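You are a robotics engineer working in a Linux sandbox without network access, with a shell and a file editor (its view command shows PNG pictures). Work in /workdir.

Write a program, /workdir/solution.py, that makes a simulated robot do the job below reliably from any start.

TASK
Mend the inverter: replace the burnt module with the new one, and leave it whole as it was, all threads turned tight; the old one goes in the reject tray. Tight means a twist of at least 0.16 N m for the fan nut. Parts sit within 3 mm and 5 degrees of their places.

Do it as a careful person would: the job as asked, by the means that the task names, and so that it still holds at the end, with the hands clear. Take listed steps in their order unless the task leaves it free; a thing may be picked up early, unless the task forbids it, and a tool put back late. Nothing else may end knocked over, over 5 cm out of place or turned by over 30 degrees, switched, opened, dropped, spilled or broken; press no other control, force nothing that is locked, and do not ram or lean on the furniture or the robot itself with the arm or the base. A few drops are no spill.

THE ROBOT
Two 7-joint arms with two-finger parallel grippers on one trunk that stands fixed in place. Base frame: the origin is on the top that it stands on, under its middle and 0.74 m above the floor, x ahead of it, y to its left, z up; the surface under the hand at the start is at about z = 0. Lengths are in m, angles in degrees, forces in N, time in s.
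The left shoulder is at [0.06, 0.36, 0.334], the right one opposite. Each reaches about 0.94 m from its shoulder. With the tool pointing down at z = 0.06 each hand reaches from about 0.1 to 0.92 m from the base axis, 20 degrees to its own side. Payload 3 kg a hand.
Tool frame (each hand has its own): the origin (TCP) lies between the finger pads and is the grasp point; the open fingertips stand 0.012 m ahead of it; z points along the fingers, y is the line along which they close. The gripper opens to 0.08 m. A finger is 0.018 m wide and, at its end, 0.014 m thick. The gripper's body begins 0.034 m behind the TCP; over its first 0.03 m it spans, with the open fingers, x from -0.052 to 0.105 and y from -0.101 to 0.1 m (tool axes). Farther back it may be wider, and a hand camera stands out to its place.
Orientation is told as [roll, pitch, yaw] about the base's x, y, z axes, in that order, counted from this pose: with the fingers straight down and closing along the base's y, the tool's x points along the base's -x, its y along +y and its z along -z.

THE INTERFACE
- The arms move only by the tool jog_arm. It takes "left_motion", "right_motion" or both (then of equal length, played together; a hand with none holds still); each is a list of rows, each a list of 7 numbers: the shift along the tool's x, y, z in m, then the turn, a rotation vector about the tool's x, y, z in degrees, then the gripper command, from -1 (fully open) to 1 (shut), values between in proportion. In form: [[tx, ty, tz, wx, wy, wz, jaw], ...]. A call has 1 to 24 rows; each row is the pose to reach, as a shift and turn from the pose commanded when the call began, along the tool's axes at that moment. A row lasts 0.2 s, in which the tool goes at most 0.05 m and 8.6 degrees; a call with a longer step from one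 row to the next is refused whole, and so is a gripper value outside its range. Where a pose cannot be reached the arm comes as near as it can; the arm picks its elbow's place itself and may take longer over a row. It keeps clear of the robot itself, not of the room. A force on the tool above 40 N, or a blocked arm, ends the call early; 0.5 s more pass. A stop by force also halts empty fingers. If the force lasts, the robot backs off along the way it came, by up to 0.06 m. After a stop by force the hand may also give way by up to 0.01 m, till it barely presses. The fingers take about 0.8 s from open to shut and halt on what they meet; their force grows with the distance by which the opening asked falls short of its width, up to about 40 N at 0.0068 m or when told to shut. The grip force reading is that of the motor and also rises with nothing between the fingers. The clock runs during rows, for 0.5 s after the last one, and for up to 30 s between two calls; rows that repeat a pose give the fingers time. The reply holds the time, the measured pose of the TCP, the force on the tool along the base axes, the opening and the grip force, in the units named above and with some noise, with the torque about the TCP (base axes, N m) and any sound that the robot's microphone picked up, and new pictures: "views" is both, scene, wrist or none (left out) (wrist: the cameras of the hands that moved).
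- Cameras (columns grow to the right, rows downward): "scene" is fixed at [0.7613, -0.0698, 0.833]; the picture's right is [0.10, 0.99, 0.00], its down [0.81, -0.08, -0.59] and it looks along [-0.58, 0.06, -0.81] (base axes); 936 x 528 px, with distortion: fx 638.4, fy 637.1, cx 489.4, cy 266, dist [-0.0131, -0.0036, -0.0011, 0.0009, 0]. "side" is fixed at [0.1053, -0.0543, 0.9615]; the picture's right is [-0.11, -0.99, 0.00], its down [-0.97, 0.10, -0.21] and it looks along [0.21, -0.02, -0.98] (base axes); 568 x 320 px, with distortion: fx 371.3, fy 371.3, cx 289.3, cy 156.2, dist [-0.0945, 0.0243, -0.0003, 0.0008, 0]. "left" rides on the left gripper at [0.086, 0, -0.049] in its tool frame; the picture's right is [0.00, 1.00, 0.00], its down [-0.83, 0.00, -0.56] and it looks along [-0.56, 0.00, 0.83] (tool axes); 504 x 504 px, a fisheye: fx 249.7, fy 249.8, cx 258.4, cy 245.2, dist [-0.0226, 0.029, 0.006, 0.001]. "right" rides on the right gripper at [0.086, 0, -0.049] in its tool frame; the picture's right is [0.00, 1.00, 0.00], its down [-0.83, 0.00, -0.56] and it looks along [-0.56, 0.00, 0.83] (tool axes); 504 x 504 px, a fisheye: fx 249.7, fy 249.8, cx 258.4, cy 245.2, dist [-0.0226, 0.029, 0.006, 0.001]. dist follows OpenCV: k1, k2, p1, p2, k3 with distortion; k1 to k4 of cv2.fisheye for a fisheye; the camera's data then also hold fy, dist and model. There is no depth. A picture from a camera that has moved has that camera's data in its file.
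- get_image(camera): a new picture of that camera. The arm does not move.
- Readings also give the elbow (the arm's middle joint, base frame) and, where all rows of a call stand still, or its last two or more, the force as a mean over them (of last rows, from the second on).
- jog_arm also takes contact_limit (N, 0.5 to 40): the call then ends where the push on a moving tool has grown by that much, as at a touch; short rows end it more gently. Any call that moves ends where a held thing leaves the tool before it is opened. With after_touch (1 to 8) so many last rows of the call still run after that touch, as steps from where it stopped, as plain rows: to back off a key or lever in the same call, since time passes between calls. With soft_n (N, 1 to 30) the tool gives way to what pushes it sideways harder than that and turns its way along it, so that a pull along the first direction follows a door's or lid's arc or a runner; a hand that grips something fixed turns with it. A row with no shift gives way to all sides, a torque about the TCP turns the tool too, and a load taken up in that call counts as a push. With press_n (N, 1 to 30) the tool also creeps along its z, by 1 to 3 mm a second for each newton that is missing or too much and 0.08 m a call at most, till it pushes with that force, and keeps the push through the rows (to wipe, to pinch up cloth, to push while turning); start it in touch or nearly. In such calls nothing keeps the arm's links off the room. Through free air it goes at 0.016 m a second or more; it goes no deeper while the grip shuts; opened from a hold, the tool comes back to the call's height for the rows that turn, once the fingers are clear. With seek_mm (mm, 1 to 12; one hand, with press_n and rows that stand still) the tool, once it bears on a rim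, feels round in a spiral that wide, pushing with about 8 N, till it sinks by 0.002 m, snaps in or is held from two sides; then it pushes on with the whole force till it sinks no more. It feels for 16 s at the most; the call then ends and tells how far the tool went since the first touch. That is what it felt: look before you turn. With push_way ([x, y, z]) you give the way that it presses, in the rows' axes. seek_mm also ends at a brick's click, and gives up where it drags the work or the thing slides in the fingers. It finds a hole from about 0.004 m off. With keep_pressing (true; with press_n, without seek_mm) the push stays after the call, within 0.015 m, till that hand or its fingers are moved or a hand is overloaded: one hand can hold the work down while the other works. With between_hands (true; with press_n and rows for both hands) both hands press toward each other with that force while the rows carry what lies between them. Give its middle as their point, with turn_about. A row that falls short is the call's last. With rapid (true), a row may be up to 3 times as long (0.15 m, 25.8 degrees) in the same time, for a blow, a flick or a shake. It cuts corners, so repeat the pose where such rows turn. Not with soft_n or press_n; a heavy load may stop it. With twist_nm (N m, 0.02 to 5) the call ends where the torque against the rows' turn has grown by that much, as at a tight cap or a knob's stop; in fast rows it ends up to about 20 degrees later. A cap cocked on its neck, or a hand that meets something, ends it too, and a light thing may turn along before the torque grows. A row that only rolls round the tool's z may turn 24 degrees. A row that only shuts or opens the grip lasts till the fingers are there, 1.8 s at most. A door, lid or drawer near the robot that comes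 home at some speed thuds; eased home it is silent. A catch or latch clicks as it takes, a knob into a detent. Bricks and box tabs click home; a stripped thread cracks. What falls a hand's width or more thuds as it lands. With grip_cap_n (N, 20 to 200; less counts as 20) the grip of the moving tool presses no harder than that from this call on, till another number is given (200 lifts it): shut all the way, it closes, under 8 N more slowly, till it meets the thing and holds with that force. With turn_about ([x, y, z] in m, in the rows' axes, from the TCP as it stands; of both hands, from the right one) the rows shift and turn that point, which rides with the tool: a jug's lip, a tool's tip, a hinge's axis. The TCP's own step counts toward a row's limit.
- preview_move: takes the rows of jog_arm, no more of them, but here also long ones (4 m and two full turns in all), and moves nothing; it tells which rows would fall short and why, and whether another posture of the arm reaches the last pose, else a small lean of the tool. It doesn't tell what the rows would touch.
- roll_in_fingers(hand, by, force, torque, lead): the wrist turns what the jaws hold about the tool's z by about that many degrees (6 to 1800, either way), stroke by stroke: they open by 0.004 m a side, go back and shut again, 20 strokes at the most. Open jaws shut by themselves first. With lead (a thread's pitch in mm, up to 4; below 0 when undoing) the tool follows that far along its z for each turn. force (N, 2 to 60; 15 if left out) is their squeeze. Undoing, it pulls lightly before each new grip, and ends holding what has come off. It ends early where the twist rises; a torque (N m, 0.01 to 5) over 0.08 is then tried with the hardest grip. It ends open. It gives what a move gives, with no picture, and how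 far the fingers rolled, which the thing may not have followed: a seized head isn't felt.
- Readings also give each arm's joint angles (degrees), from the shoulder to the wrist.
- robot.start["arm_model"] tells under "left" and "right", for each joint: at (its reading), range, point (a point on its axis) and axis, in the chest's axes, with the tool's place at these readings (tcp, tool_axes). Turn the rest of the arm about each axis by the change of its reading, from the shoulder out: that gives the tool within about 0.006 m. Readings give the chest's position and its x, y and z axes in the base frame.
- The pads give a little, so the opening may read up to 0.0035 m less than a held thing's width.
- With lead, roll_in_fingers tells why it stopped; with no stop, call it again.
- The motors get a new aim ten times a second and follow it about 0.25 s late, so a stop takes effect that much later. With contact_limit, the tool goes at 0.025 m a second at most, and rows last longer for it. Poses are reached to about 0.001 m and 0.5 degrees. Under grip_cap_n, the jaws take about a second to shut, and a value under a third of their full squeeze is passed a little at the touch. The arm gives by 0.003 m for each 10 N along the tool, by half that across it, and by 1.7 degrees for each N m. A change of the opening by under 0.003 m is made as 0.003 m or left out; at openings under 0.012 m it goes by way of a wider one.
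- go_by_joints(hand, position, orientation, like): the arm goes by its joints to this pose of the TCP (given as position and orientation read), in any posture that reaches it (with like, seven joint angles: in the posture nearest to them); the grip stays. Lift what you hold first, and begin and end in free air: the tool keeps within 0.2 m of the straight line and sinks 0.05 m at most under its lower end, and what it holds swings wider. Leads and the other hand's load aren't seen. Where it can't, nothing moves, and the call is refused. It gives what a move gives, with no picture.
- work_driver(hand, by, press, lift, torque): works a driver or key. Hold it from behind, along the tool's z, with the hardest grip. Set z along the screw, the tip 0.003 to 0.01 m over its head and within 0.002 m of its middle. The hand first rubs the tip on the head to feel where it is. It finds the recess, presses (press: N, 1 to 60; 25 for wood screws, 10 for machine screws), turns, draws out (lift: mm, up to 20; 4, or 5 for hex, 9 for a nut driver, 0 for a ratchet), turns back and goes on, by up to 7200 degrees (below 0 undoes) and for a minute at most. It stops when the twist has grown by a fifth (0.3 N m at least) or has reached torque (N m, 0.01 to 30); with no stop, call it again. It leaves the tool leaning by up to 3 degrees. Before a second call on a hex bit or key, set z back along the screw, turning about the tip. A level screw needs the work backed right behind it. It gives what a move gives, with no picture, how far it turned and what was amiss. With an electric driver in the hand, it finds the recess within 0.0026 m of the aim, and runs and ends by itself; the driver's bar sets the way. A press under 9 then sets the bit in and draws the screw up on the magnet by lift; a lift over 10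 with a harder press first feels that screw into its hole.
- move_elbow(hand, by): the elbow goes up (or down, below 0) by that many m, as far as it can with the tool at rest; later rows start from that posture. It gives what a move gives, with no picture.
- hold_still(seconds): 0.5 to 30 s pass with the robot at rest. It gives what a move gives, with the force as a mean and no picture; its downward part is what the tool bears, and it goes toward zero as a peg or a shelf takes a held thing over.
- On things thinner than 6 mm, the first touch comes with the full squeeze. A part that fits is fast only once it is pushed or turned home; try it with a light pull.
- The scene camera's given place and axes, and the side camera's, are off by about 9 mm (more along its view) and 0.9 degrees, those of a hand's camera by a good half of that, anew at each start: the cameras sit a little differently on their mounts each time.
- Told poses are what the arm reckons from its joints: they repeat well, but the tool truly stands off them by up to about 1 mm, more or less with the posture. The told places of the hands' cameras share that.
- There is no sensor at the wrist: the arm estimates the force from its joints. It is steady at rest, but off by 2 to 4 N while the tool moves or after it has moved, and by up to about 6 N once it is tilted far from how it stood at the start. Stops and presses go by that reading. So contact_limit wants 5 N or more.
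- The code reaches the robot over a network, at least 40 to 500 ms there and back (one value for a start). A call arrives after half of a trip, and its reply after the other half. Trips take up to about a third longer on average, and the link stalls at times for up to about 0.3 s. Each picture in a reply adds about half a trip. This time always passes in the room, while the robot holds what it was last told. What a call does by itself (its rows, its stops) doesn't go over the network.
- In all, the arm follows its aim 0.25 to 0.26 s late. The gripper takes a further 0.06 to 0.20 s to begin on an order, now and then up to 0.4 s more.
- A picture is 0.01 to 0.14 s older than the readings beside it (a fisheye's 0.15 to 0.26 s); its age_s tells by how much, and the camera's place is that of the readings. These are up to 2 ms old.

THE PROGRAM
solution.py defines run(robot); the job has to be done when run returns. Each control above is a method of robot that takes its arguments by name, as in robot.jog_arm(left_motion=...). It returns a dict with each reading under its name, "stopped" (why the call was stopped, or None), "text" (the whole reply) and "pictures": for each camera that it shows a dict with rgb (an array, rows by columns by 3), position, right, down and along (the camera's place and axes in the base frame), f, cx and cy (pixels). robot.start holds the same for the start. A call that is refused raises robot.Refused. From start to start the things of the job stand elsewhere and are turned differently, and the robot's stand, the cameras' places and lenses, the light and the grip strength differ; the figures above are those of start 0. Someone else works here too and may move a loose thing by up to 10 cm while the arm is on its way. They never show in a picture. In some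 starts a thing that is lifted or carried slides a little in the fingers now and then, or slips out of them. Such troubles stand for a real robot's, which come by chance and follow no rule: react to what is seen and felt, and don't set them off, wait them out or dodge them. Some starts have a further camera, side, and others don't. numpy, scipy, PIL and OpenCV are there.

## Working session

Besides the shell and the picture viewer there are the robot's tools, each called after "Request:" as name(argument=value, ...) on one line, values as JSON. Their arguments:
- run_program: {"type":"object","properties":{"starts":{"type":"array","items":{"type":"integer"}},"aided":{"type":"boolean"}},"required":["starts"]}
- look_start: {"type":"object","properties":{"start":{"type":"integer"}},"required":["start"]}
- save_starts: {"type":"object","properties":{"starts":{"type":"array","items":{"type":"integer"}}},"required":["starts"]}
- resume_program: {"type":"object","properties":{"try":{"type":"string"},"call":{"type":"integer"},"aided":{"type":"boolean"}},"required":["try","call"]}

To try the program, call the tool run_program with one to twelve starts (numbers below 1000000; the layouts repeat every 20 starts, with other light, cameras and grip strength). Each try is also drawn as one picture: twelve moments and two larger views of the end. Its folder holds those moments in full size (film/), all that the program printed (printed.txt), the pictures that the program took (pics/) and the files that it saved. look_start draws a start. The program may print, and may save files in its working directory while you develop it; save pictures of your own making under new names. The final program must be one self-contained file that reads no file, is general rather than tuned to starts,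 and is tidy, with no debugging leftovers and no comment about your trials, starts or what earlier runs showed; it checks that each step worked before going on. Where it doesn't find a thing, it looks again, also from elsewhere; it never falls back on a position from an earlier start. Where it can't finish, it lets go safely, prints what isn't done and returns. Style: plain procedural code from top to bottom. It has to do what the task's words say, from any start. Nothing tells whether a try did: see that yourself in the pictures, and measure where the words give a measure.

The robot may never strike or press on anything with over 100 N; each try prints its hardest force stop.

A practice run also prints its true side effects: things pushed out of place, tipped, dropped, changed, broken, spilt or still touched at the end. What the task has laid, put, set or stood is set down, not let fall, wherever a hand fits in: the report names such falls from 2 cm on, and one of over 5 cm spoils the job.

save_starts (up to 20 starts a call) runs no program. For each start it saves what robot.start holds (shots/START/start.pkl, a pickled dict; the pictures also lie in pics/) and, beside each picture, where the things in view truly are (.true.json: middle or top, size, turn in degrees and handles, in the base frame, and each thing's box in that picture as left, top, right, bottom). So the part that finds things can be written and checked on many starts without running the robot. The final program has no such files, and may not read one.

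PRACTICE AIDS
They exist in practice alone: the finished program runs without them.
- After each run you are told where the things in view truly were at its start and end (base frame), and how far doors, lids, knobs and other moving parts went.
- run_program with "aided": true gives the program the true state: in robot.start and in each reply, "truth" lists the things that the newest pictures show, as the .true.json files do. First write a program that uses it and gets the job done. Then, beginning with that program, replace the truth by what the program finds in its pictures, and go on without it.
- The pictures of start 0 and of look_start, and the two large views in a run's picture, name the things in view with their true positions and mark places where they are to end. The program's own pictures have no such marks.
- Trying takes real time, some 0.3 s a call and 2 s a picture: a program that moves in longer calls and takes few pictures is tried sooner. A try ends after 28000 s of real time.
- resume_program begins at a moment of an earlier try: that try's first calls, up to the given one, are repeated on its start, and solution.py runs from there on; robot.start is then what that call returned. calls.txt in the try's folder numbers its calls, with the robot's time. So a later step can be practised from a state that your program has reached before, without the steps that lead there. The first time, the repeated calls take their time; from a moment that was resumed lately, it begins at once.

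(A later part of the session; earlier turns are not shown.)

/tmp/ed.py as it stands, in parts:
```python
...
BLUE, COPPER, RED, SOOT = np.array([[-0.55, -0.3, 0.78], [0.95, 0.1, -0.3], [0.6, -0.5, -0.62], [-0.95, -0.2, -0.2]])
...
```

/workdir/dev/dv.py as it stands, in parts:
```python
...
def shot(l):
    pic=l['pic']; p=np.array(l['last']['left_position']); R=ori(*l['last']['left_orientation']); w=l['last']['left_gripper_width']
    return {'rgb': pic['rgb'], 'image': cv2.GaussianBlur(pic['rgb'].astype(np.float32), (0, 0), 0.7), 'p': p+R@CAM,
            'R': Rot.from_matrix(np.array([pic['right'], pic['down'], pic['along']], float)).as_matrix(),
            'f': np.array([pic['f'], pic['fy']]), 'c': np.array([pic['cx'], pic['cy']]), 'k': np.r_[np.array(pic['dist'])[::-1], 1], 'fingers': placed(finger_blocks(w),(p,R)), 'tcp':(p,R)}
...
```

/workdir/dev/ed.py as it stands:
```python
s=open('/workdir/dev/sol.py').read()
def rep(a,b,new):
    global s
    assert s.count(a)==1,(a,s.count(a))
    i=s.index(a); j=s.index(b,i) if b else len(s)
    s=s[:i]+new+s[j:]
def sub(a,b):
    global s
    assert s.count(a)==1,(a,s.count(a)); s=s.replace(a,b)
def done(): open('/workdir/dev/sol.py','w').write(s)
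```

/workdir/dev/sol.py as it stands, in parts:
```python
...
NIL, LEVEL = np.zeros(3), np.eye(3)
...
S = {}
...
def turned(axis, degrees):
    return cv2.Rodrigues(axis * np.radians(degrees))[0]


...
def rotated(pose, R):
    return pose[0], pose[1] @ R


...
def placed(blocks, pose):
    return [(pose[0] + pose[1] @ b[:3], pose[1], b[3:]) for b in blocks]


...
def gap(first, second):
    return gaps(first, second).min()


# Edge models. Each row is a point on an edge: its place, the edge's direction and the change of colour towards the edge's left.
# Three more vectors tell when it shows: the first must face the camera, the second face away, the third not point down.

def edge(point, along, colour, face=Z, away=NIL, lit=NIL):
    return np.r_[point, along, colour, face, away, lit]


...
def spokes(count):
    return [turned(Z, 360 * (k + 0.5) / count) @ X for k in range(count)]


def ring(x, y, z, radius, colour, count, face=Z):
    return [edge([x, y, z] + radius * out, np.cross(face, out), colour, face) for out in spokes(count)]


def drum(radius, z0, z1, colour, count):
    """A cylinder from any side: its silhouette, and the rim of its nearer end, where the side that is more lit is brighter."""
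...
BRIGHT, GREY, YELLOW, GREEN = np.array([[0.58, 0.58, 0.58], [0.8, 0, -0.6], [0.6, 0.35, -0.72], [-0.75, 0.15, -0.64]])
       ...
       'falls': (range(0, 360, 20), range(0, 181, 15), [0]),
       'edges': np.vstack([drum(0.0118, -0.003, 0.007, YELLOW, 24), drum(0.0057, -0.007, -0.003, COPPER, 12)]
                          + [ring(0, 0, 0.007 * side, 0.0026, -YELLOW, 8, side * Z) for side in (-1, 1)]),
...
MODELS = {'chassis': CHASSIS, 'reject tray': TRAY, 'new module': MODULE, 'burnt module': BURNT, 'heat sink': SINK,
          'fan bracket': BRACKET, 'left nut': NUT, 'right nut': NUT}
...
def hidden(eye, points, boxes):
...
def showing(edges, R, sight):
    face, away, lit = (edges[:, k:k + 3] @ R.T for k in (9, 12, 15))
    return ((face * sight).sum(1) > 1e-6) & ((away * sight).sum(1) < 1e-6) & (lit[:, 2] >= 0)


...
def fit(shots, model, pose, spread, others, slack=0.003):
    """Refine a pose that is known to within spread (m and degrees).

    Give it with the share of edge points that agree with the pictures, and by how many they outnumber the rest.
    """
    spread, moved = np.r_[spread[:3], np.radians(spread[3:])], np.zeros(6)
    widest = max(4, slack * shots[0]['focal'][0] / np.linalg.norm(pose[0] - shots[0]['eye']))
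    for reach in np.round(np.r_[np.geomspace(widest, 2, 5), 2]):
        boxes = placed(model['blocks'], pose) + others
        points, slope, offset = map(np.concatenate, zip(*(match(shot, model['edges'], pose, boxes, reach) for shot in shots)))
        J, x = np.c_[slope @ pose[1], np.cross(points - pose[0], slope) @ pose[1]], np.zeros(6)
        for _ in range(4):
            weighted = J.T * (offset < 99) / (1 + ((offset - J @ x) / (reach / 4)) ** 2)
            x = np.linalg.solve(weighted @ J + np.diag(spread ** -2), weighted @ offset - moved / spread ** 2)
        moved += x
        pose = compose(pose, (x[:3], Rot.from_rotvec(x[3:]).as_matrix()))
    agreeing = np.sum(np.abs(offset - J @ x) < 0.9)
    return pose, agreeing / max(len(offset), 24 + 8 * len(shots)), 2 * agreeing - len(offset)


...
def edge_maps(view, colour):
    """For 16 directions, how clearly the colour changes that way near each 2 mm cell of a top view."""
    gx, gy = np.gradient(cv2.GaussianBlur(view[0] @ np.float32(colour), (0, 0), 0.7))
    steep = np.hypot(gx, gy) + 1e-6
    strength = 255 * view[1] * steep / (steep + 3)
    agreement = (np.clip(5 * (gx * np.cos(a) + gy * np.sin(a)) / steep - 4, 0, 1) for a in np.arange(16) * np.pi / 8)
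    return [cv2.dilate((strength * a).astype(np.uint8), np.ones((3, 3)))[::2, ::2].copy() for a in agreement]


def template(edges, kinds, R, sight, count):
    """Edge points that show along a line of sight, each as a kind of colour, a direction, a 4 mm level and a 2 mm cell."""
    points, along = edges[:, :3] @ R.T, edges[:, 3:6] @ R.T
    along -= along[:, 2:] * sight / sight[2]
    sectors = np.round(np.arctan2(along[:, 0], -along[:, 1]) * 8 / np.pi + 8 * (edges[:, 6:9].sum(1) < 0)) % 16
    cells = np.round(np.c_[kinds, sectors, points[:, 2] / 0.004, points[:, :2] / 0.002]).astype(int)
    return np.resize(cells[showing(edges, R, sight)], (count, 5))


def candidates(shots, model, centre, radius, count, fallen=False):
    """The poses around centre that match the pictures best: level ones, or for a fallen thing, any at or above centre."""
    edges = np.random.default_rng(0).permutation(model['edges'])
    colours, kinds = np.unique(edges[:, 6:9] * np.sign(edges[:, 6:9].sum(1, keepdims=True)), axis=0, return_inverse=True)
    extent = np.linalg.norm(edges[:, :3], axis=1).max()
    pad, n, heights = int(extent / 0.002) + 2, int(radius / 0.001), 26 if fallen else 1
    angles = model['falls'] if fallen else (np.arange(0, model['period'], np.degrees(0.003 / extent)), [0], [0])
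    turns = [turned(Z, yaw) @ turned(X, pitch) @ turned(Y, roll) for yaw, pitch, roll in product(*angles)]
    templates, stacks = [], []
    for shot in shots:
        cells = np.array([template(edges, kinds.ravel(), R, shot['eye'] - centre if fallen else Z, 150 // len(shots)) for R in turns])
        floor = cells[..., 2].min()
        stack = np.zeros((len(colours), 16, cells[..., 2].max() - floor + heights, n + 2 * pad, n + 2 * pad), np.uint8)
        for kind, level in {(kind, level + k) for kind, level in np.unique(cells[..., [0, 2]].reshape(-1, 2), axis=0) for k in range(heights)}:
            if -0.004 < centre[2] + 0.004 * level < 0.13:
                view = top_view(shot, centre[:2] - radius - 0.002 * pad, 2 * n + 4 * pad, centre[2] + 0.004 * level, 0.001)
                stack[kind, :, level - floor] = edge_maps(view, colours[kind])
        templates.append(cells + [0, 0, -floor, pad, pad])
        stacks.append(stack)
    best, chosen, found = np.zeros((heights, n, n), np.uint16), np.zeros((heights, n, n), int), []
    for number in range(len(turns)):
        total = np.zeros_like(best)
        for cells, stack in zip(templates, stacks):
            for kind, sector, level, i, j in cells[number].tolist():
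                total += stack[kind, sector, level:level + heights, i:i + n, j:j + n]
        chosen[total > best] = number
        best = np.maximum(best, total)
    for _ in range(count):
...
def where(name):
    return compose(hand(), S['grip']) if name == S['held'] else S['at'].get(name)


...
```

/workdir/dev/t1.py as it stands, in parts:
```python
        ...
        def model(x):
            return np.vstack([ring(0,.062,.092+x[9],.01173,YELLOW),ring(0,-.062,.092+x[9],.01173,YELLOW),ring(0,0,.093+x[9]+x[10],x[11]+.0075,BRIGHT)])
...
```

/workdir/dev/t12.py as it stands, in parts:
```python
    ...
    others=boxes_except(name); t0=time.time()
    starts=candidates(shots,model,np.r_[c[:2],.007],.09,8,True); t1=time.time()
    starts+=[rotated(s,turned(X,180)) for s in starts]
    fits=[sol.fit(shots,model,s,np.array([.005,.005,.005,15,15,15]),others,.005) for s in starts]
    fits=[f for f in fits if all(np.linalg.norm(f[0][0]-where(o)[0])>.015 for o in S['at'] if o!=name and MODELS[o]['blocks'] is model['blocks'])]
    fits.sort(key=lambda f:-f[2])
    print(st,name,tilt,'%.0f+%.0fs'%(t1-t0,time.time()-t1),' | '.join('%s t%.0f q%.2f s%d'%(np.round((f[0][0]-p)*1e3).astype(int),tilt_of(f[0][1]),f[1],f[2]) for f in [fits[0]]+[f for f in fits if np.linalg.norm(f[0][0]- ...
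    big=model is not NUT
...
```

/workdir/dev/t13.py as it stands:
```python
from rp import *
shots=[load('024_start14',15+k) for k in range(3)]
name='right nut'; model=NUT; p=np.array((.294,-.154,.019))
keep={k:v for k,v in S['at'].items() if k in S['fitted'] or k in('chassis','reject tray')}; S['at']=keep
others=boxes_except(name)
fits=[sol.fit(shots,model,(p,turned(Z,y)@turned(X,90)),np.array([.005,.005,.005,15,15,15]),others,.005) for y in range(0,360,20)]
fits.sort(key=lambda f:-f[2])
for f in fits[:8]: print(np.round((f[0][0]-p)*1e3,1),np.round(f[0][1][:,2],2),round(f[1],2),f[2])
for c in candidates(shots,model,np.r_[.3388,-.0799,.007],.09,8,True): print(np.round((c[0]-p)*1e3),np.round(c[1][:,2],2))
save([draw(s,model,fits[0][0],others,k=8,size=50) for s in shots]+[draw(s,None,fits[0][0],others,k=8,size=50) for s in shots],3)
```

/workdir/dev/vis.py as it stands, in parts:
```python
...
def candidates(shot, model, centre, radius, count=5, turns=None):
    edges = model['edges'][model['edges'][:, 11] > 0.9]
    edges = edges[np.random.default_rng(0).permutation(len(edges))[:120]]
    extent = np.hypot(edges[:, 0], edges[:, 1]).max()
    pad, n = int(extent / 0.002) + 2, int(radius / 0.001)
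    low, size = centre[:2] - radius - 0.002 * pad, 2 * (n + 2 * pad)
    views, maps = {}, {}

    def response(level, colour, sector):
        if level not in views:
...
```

View /workdir/view/a.png

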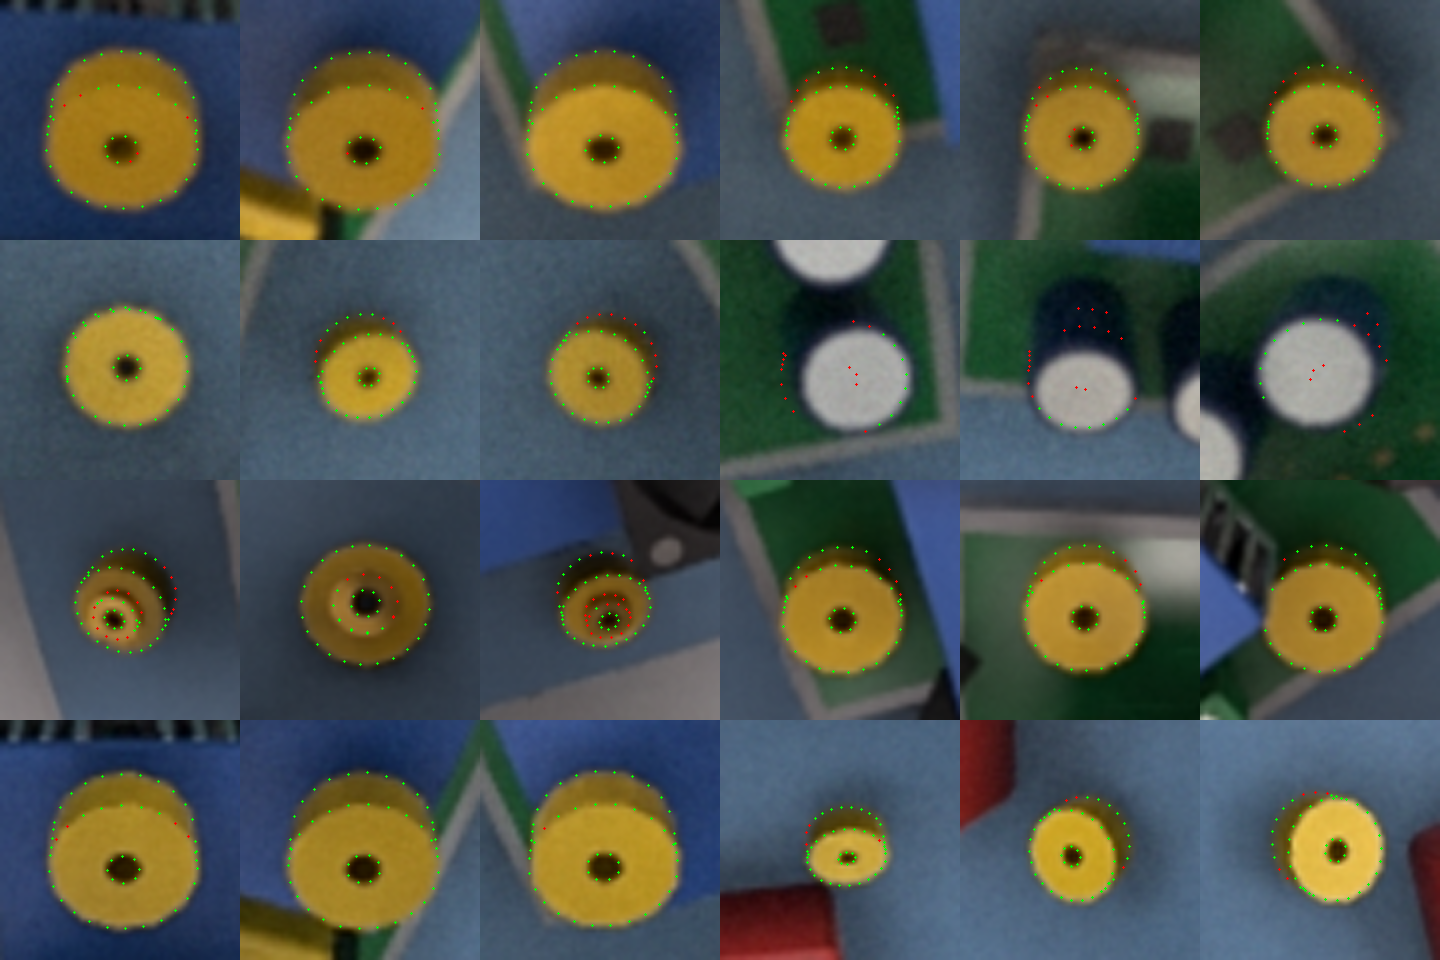

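```bash
cd /workdir/dev && python - <<'E'
from ed import *
sub('drum(0.0057, -0.007, -0.003, COPPER, 12)]','drum(0.0057, -0.007, 0, BRIGHT, 12)]')
rep('def template(','def candidates(','''def template(model, kinds, R, sight, count):
    """Edge points that show along a line of sight, each as a kind of colour, a direction, a 4 mm level and a 2 mm cell."""
    shown = np.flatnonzero(showing(model['edges'], R, sight))
    shown = shown[~hidden(sight, model['edges'][shown, :3] @ R.T, placed(model['blocks'], (NIL, R)))]
    shown = np.resize(np.random.default_rng(0).permutation(shown), count)
    points, along, colours = model['edges'][shown, :3] @ R.T, model['edges'][shown, 3:6] @ R.T, model['edges'][shown, 6:9]
    along -= along[:, 2:] * sight / sight[2]
    sectors = np.round(np.arctan2(along[:, 0], -along[:, 1]) * 8 / np.pi + 8 * (colours.sum(1) < 0)) % 16
    return np.round(np.c_[kinds[shown], sectors, points[:, 2] / 0.004, points[:, :2] / 0.002]).astype(int)


''')
sub("edges = np.random.default_rng(0).permutation(model['edges'])","edges = model['edges']")
sub("template(edges, kinds.ravel(), R, shot['eye'] - centre if fallen else Z, 150 // len(shots))","template(model, kinds.ravel(), R, shot['eye'] - centre if fallen else 100 * Z, 150 // len(shots))")
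sub("2 * agreeing - len(offset)","3 * agreeing - len(offset)")
done()
s=open('t12.py').read()
s=s.replace("""    starts=candidates(shots,model,np.r_[c[:2],.007],.09,8,True); t1=time.time()
    starts+=[rotated(s,turned(X,180)) for s in starts]
    fits=[sol.fit(shots,model,s,np.array([.005,.005,.005,15,15,15]),others,.005) for s in starts]
    fits=[f for f in fits if all(np.linalg.norm(f[0][0]-where(o)[0])>.015 for o in S['at'] if o!=name and MODELS[o]['blocks'] is model['blocks'])]
    fits.sort(key=lambda f:-f[2])
    print(""","""    for stage in (0,1):
      if stage: 
        if np.linalg.norm(fits[0][0][0][:2]-c[:2])<.03: break
        c=fits[0][0][0]
      t0=time.time()
      starts=[s for s in candidates(shots,model,np.r_[c[:2],.007],.02 if stage else .09,40,True) if gap([(s[0],LEVEL,NIL)],others)>-.002][:8]; t1=time.time()
      starts+=[rotated(s,turned(X,180)) for s in starts]
      fits=[sol.fit(shots,model,s,np.array([.005,.005,.005,15,15,15]),others,.005) for s in starts]
      fits=[f for f in fits if all(np.linalg.norm(f[0][0]-where(o)[0])>.015 for o in S['at'] if o!=name and MODELS[o]['blocks'] is model['blocks'])]
      fits.sort(key=lambda f:-f[2])
      print(""")
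open('t12.py','w').write(s)
E
python t13.py | head -5; python t12.py
```

```text
[-0.4 -0.7  0.2] [-0.58  0.81 -0.01] 0.55 113
[-0.3 -0.7  0.2] [-0.57  0.82 -0.01] 0.54 108
[-0.3 -0.8  0.1] [-0.6   0.8  -0.01] 0.53 99
[-2.6  2.  -0.4] [ 0.62 -0.78  0.03] 0.48 77
[-2.4  1.8 -0.5] [ 0.68 -0.73  0.01] 0.45 60
13 new module 0 36+0s [0 0 0] t2 q0.93 s408 | [ 0  0 -1] t176 q0.93 s249 | [ 0  0 -1] t175 q0.90 s234 | [ 0  0 -1] t175 q0.89 s231
13 new module 0 6+1s [0 0 0] t2 q0.93 s408 | [ 0  0 -1] t177 q0.92 s243 | [ 0  0 -1] t175 q0.91 s237 | [ 0  0 -1] t176 q0.91 s237
13 left nut 0 11+1s [0 0 0] t1 q0.94 s267 | [0 0 4] t180 q0.62 s165 | [0 0 4] t180 q0.60 s156 | [ 69 -71 -44] t10 q0.33 s-1
13 right nut 0 9+1s [0 0 0] t1 q0.86 s234 | [0 0 4] t179 q0.58 s144 | [0 0 4] t178 q0.57 s138 | [0 0 4] t178 q0.56 s132
13 fan bracket 5 129+1s [0 0 0] t5 q0.74 s429 | [  0  -2 -15] t175 q0.59 s143 | [ 1  0 -2] t162 q0.20 s-75 | [2 2 0] t168 q0.19 s-80
14 left nut 0 8+1s [0 0 0] t2 q0.90 s243 | [0 0 4] t178 q0.60 s157 | [0 0 4] t179 q0.59 s150 | [0 0 4] t177 q0.58 s144
14 left nut 0 2+0s [0 0 0] t2 q0.89 s242 | [0 0 4] t178 q0.59 s150 | [0 0 4] t177 q0.59 s147 | [0 0 4] t178 q0.59 s146
14 right nut 90 8+0s [ 2 -3  2] t109 q0.42 s49 | [-3  0 -5] t22 q0.36 s14 | [ 0 -2 -1] t70 q0.35 s6 | [-1  4  4] t145 q0.33 s0
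14 right nut 90 1+1s [ 2 -3  2] t109 q0.43 s45 | [-4 -4 -7] t42 q0.44 s45 | [-4 -3 -6] t38 q0.42 s37 | [-6 -4 -9] t39 q0.37 s16
14 fan bracket 53 119+0s [0 0 0] t53 q0.69 s349 | [ -4   4 -21] t52 q0.22 s-67 | [-8  7 -4] t74 q0.24 s-68 | [-3  5 12] t130 q0.19 s-97
14 fan bracket 53 28+1s [0 0 0] t53 q0.69 s349 | [ 0 11  1] t53 q0.41 s76 | [  1 -16  -1] t54 q0.38 s39 | [-11   5   3] t70 q0.24 s-80
3 new module 18 31+0s [0 0 0] t17 q0.90 s390 | [ 0  0 -2] t166 q0.85 s211 | [ 0  0 -1] t162 q0.83 s204 | [1 0 0] t147 q0.50 s68
3 new module 18 6+0s [0 0 0] t17 q0.90 s387 | [ 0  0 -2] t167 q0.88 s223 | [ 0  0 -1] t162 q0.83 s207 | [ 0  0 -1] t162 q0.83 s204
3 left nut 180 8+1s [0 0 0] t179 q0.83 s274 | [ 0  0 -4] t1 q0.82 s203 | [ 0 -1 -4] t2 q0.84 s196 | [ 0 -1 -4] t3 q0.81 s195
3 left nut 180 1+1s [0 0 0] t179 q0.80 s260 | [ 0 -1 -4] t4 q0.81 s199 | [ 0  0 -4] t1 q0.81 s198 | [ 0 -1 -4] t2 q0.81 s194
3 right nut 0 8+1s [0 0 0] t1 q0.92 s247 | [0 0 4] t179 q0.58 s137 | [0 0 4] t178 q0.57 s136 | [0 0 4] t179 q0.57 s134
3 fan bracket 5 133+1s [0 0 0] t5 q0.91 s606 | [  0  -2 -15] t175 q0.68 s190 | [7 1 7] t156 q0.30 s-20 | [ 4  3 11] t17 q0.31 s-28
Still running in the background as job /tmp/bash_jobs.1000/4c601b0d84d9 (pid 5130).
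```

View /workdir/view/a.png

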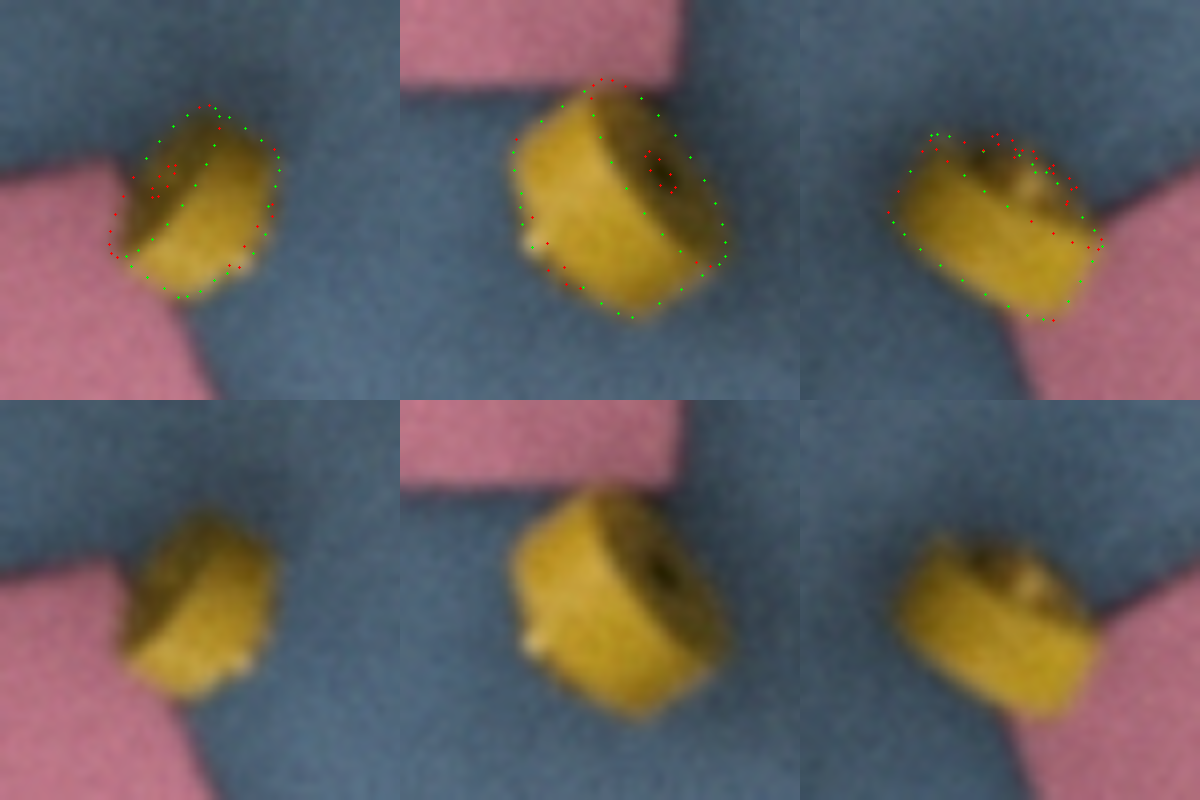

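```bash
cd /workdir/dev && kill -- -$(cat /tmp/bash_jobs.1000/4c601b0d84d9/pid); python - <<'E'
from ed import *
sub('''drum(0.0057, -0.007, 0, BRIGHT, 12)]''','''ring(0, 0, -0.007, 0.0057, BRIGHT, 12, -Z)]
                          + [edge(0.0057 * out - 0.007 * Z, np.cross(Z, out), BRIGHT, out, NIL, out) for out in spokes(24)]''')
sub("np.cross(face, out), colour, face) for out","np.cross(face, out), colour, face, NIL, face) for out")
sub("(lit[:, 2] >= 0)","(lit[:, 2] >= 0.4 * np.linalg.norm(lit, axis=1))")
sub("the third not point down","the third point up")
sub("strength = 255 * view[1] * steep / (steep + 3)","strength = 2.99 * view[1] * steep / (steep + 3)")
sub("150 // len(shots)","120 // len(shots)")
sub("np.zeros((heights, n, n), np.uint16)","np.zeros((heights, n, n), np.uint8)")
done()
E
python t13.py; python t12.py nut
```

```text
[-0.5 -0.8  0.3] [-0.56  0.83 -0.02] 0.72 157
[-0.3 -0.7  0.2] [-0.58  0.81 -0.02] 0.72 154
[-0.3 -0.7  0.2] [-0.58  0.81 -0.02] 0.71 152
[-0.3 -0.8  0. ] [-0.6   0.8  -0.01] 0.7 146
[-2.5  2.  -0.6] [ 0.63 -0.78  0.03] 0.55 85
[-2.4  1.7 -0.4] [ 0.7  -0.71 -0.  ] 0.52 72
[-1.9  1.4 -0.7] [ 0.52 -0.85  0.11] 0.47 53
[-0.1  0.9  0.6] [-0.91  0.42  0.05] 0.41 33
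[-3. -2.  0.] [-0.34  0.94  0.  ]
[-1.  4.  4.] [ 0.62 -0.74 -0.26]
[ 3. -2.  0.] [-0.62  0.74 -0.26]
[ 81. 112.  32.] [ 0.17  0.2  -0.97]
[5. 4. 8.] [ 0.62 -0.74  0.26]
[81. 80. 28.] [0.22 0.13 0.97]
[ 81. 140.  28.] [0.22 0.13 0.97]
[ -1.  -4. -12.] [-0.17  0.2   0.97]
13 left nut 0 10+1s [0 0 0] t0 q0.94 s267 | [0 0 4] t179 q0.65 s174 | [-1 -1  4] t169 q0.47 s73 | [ 60  -5 -48] t68 q0.58 s43
13 right nut 0 7+0s [0 0 0] t2 q0.87 s237 | [0 0 4] t179 q0.62 s156 | [0 0 4] t179 q0.61 s150 | [0 0 4] t178 q0.60 s147
14 left nut 0 8+1s [0 0 0] t1 q0.90 s245 | [0 0 4] t178 q0.64 s164 | [0 0 4] t178 q0.63 s158 | [0 0 4] t178 q0.62 s156
14 left nut 0 1+1s [0 0 0] t3 q0.90 s246 | [0 0 4] t177 q0.64 s164 | [0 0 4] t178 q0.63 s159 | [0 0 4] t177 q0.62 s156
14 right nut 90 6+1s [ 0 -1  0] t91 q0.73 s158 | [-3  2 -1] t89 q0.55 s84 | [-2  2  0] t88 q0.52 s73 | [-3  0 -3] t87 q0.47 s54
14 right nut 90 1+1s [ 0 -1  0] t91 q0.72 s156 | [-3  2  0] t89 q0.53 s77 | [-3  2 -1] t87 q0.51 s70 | [-1  0  1] t72 q0.47 s51
3 left nut 180 10+1s [0 0 0] t178 q0.85 s264 | [ 0  0 -4] t1 q0.81 s202 | [ 0 -1 -4] t2 q0.84 s196 | [ 0 -1 -4] t3 q0.81 s195
3 left nut 180 1+1s [0 0 0] t178 q0.86 s270 | [ 0  0 -4] t1 q0.84 s206 | [ 0  0 -4] t2 q0.82 s201 | [ 0 -1 -4] t2 q0.81 s198
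3 right nut 0 6+0s [0 0 0] t1 q0.92 s247 | [0 0 4] t179 q0.62 s154 | [0 0 4] t179 q0.61 s146 | [0 0 4] t178 q0.61 s144
7 left nut 0 8+0s [0 0 0] t1 q0.98 s285 | [0 0 4] t179 q0.67 s183 | [0 0 4] t180 q0.66 s180 | [-3  1 -2] t60 q0.41 s29
7 right nut 0 7+0s [-1 -1 -1] t1 q0.92 s258 | [-1 -1  3] t178 q0.65 s178 | [-1 -1  3] t176 q0.63 s165 | [-1 -1  3] t179 q0.63 s163
7 right nut 0 2+0s [-1 -1 -1] t2 q0.91 s257 | [-1 -1  3] t176 q0.64 s168 | [-1 -1  3] t179 q0.63 s166 | [-1 -1  3] t178 q0.62 s160
169180
```

```bash
cd /workdir/dev && timeout 560 python t12.py bracket; 
```

```text
13 fan bracket 5 99+1s [0 0 0] t5 q0.74 s429 | [  0  -2 -15] t175 q0.59 s143 | [ 2  0 -2] t162 q0.22 s-66 | [2 1 0] t167 q0.19 s-80
14 fan bracket 53 88+1s [0 0 0] t53 q0.69 s346 | [-5  1 -5] t70 q0.48 s86 | [-7 -5 -7] t75 q0.45 s65 | [-6  5 -5] t72 q0.45 s65
14 fan bracket 53 22+1s [0 0 0] t54 q0.71 s330 | [-5  1 -5] t70 q0.47 s80 | [0 8 1] t53 q0.40 s70 | [-6 -5 -7] t75 q0.45 s69
3 fan bracket 5 86+1s [0 0 0] t5 q0.91 s606 | [  0  -2 -15] t175 q0.68 s190 | [10  0 20] t167 q0.31 s-13 | [7 1 7] t156 q0.30 s-20
6 fan bracket 0 101+1s [0 0 0] t0 q0.58 s255 | [  8   0 -27] t70 q0.32 s-10 | [  0 -10   0] t1 q0.29 s-46 | [ -6  13 -19] t146 q0.21 s-55
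310208
```

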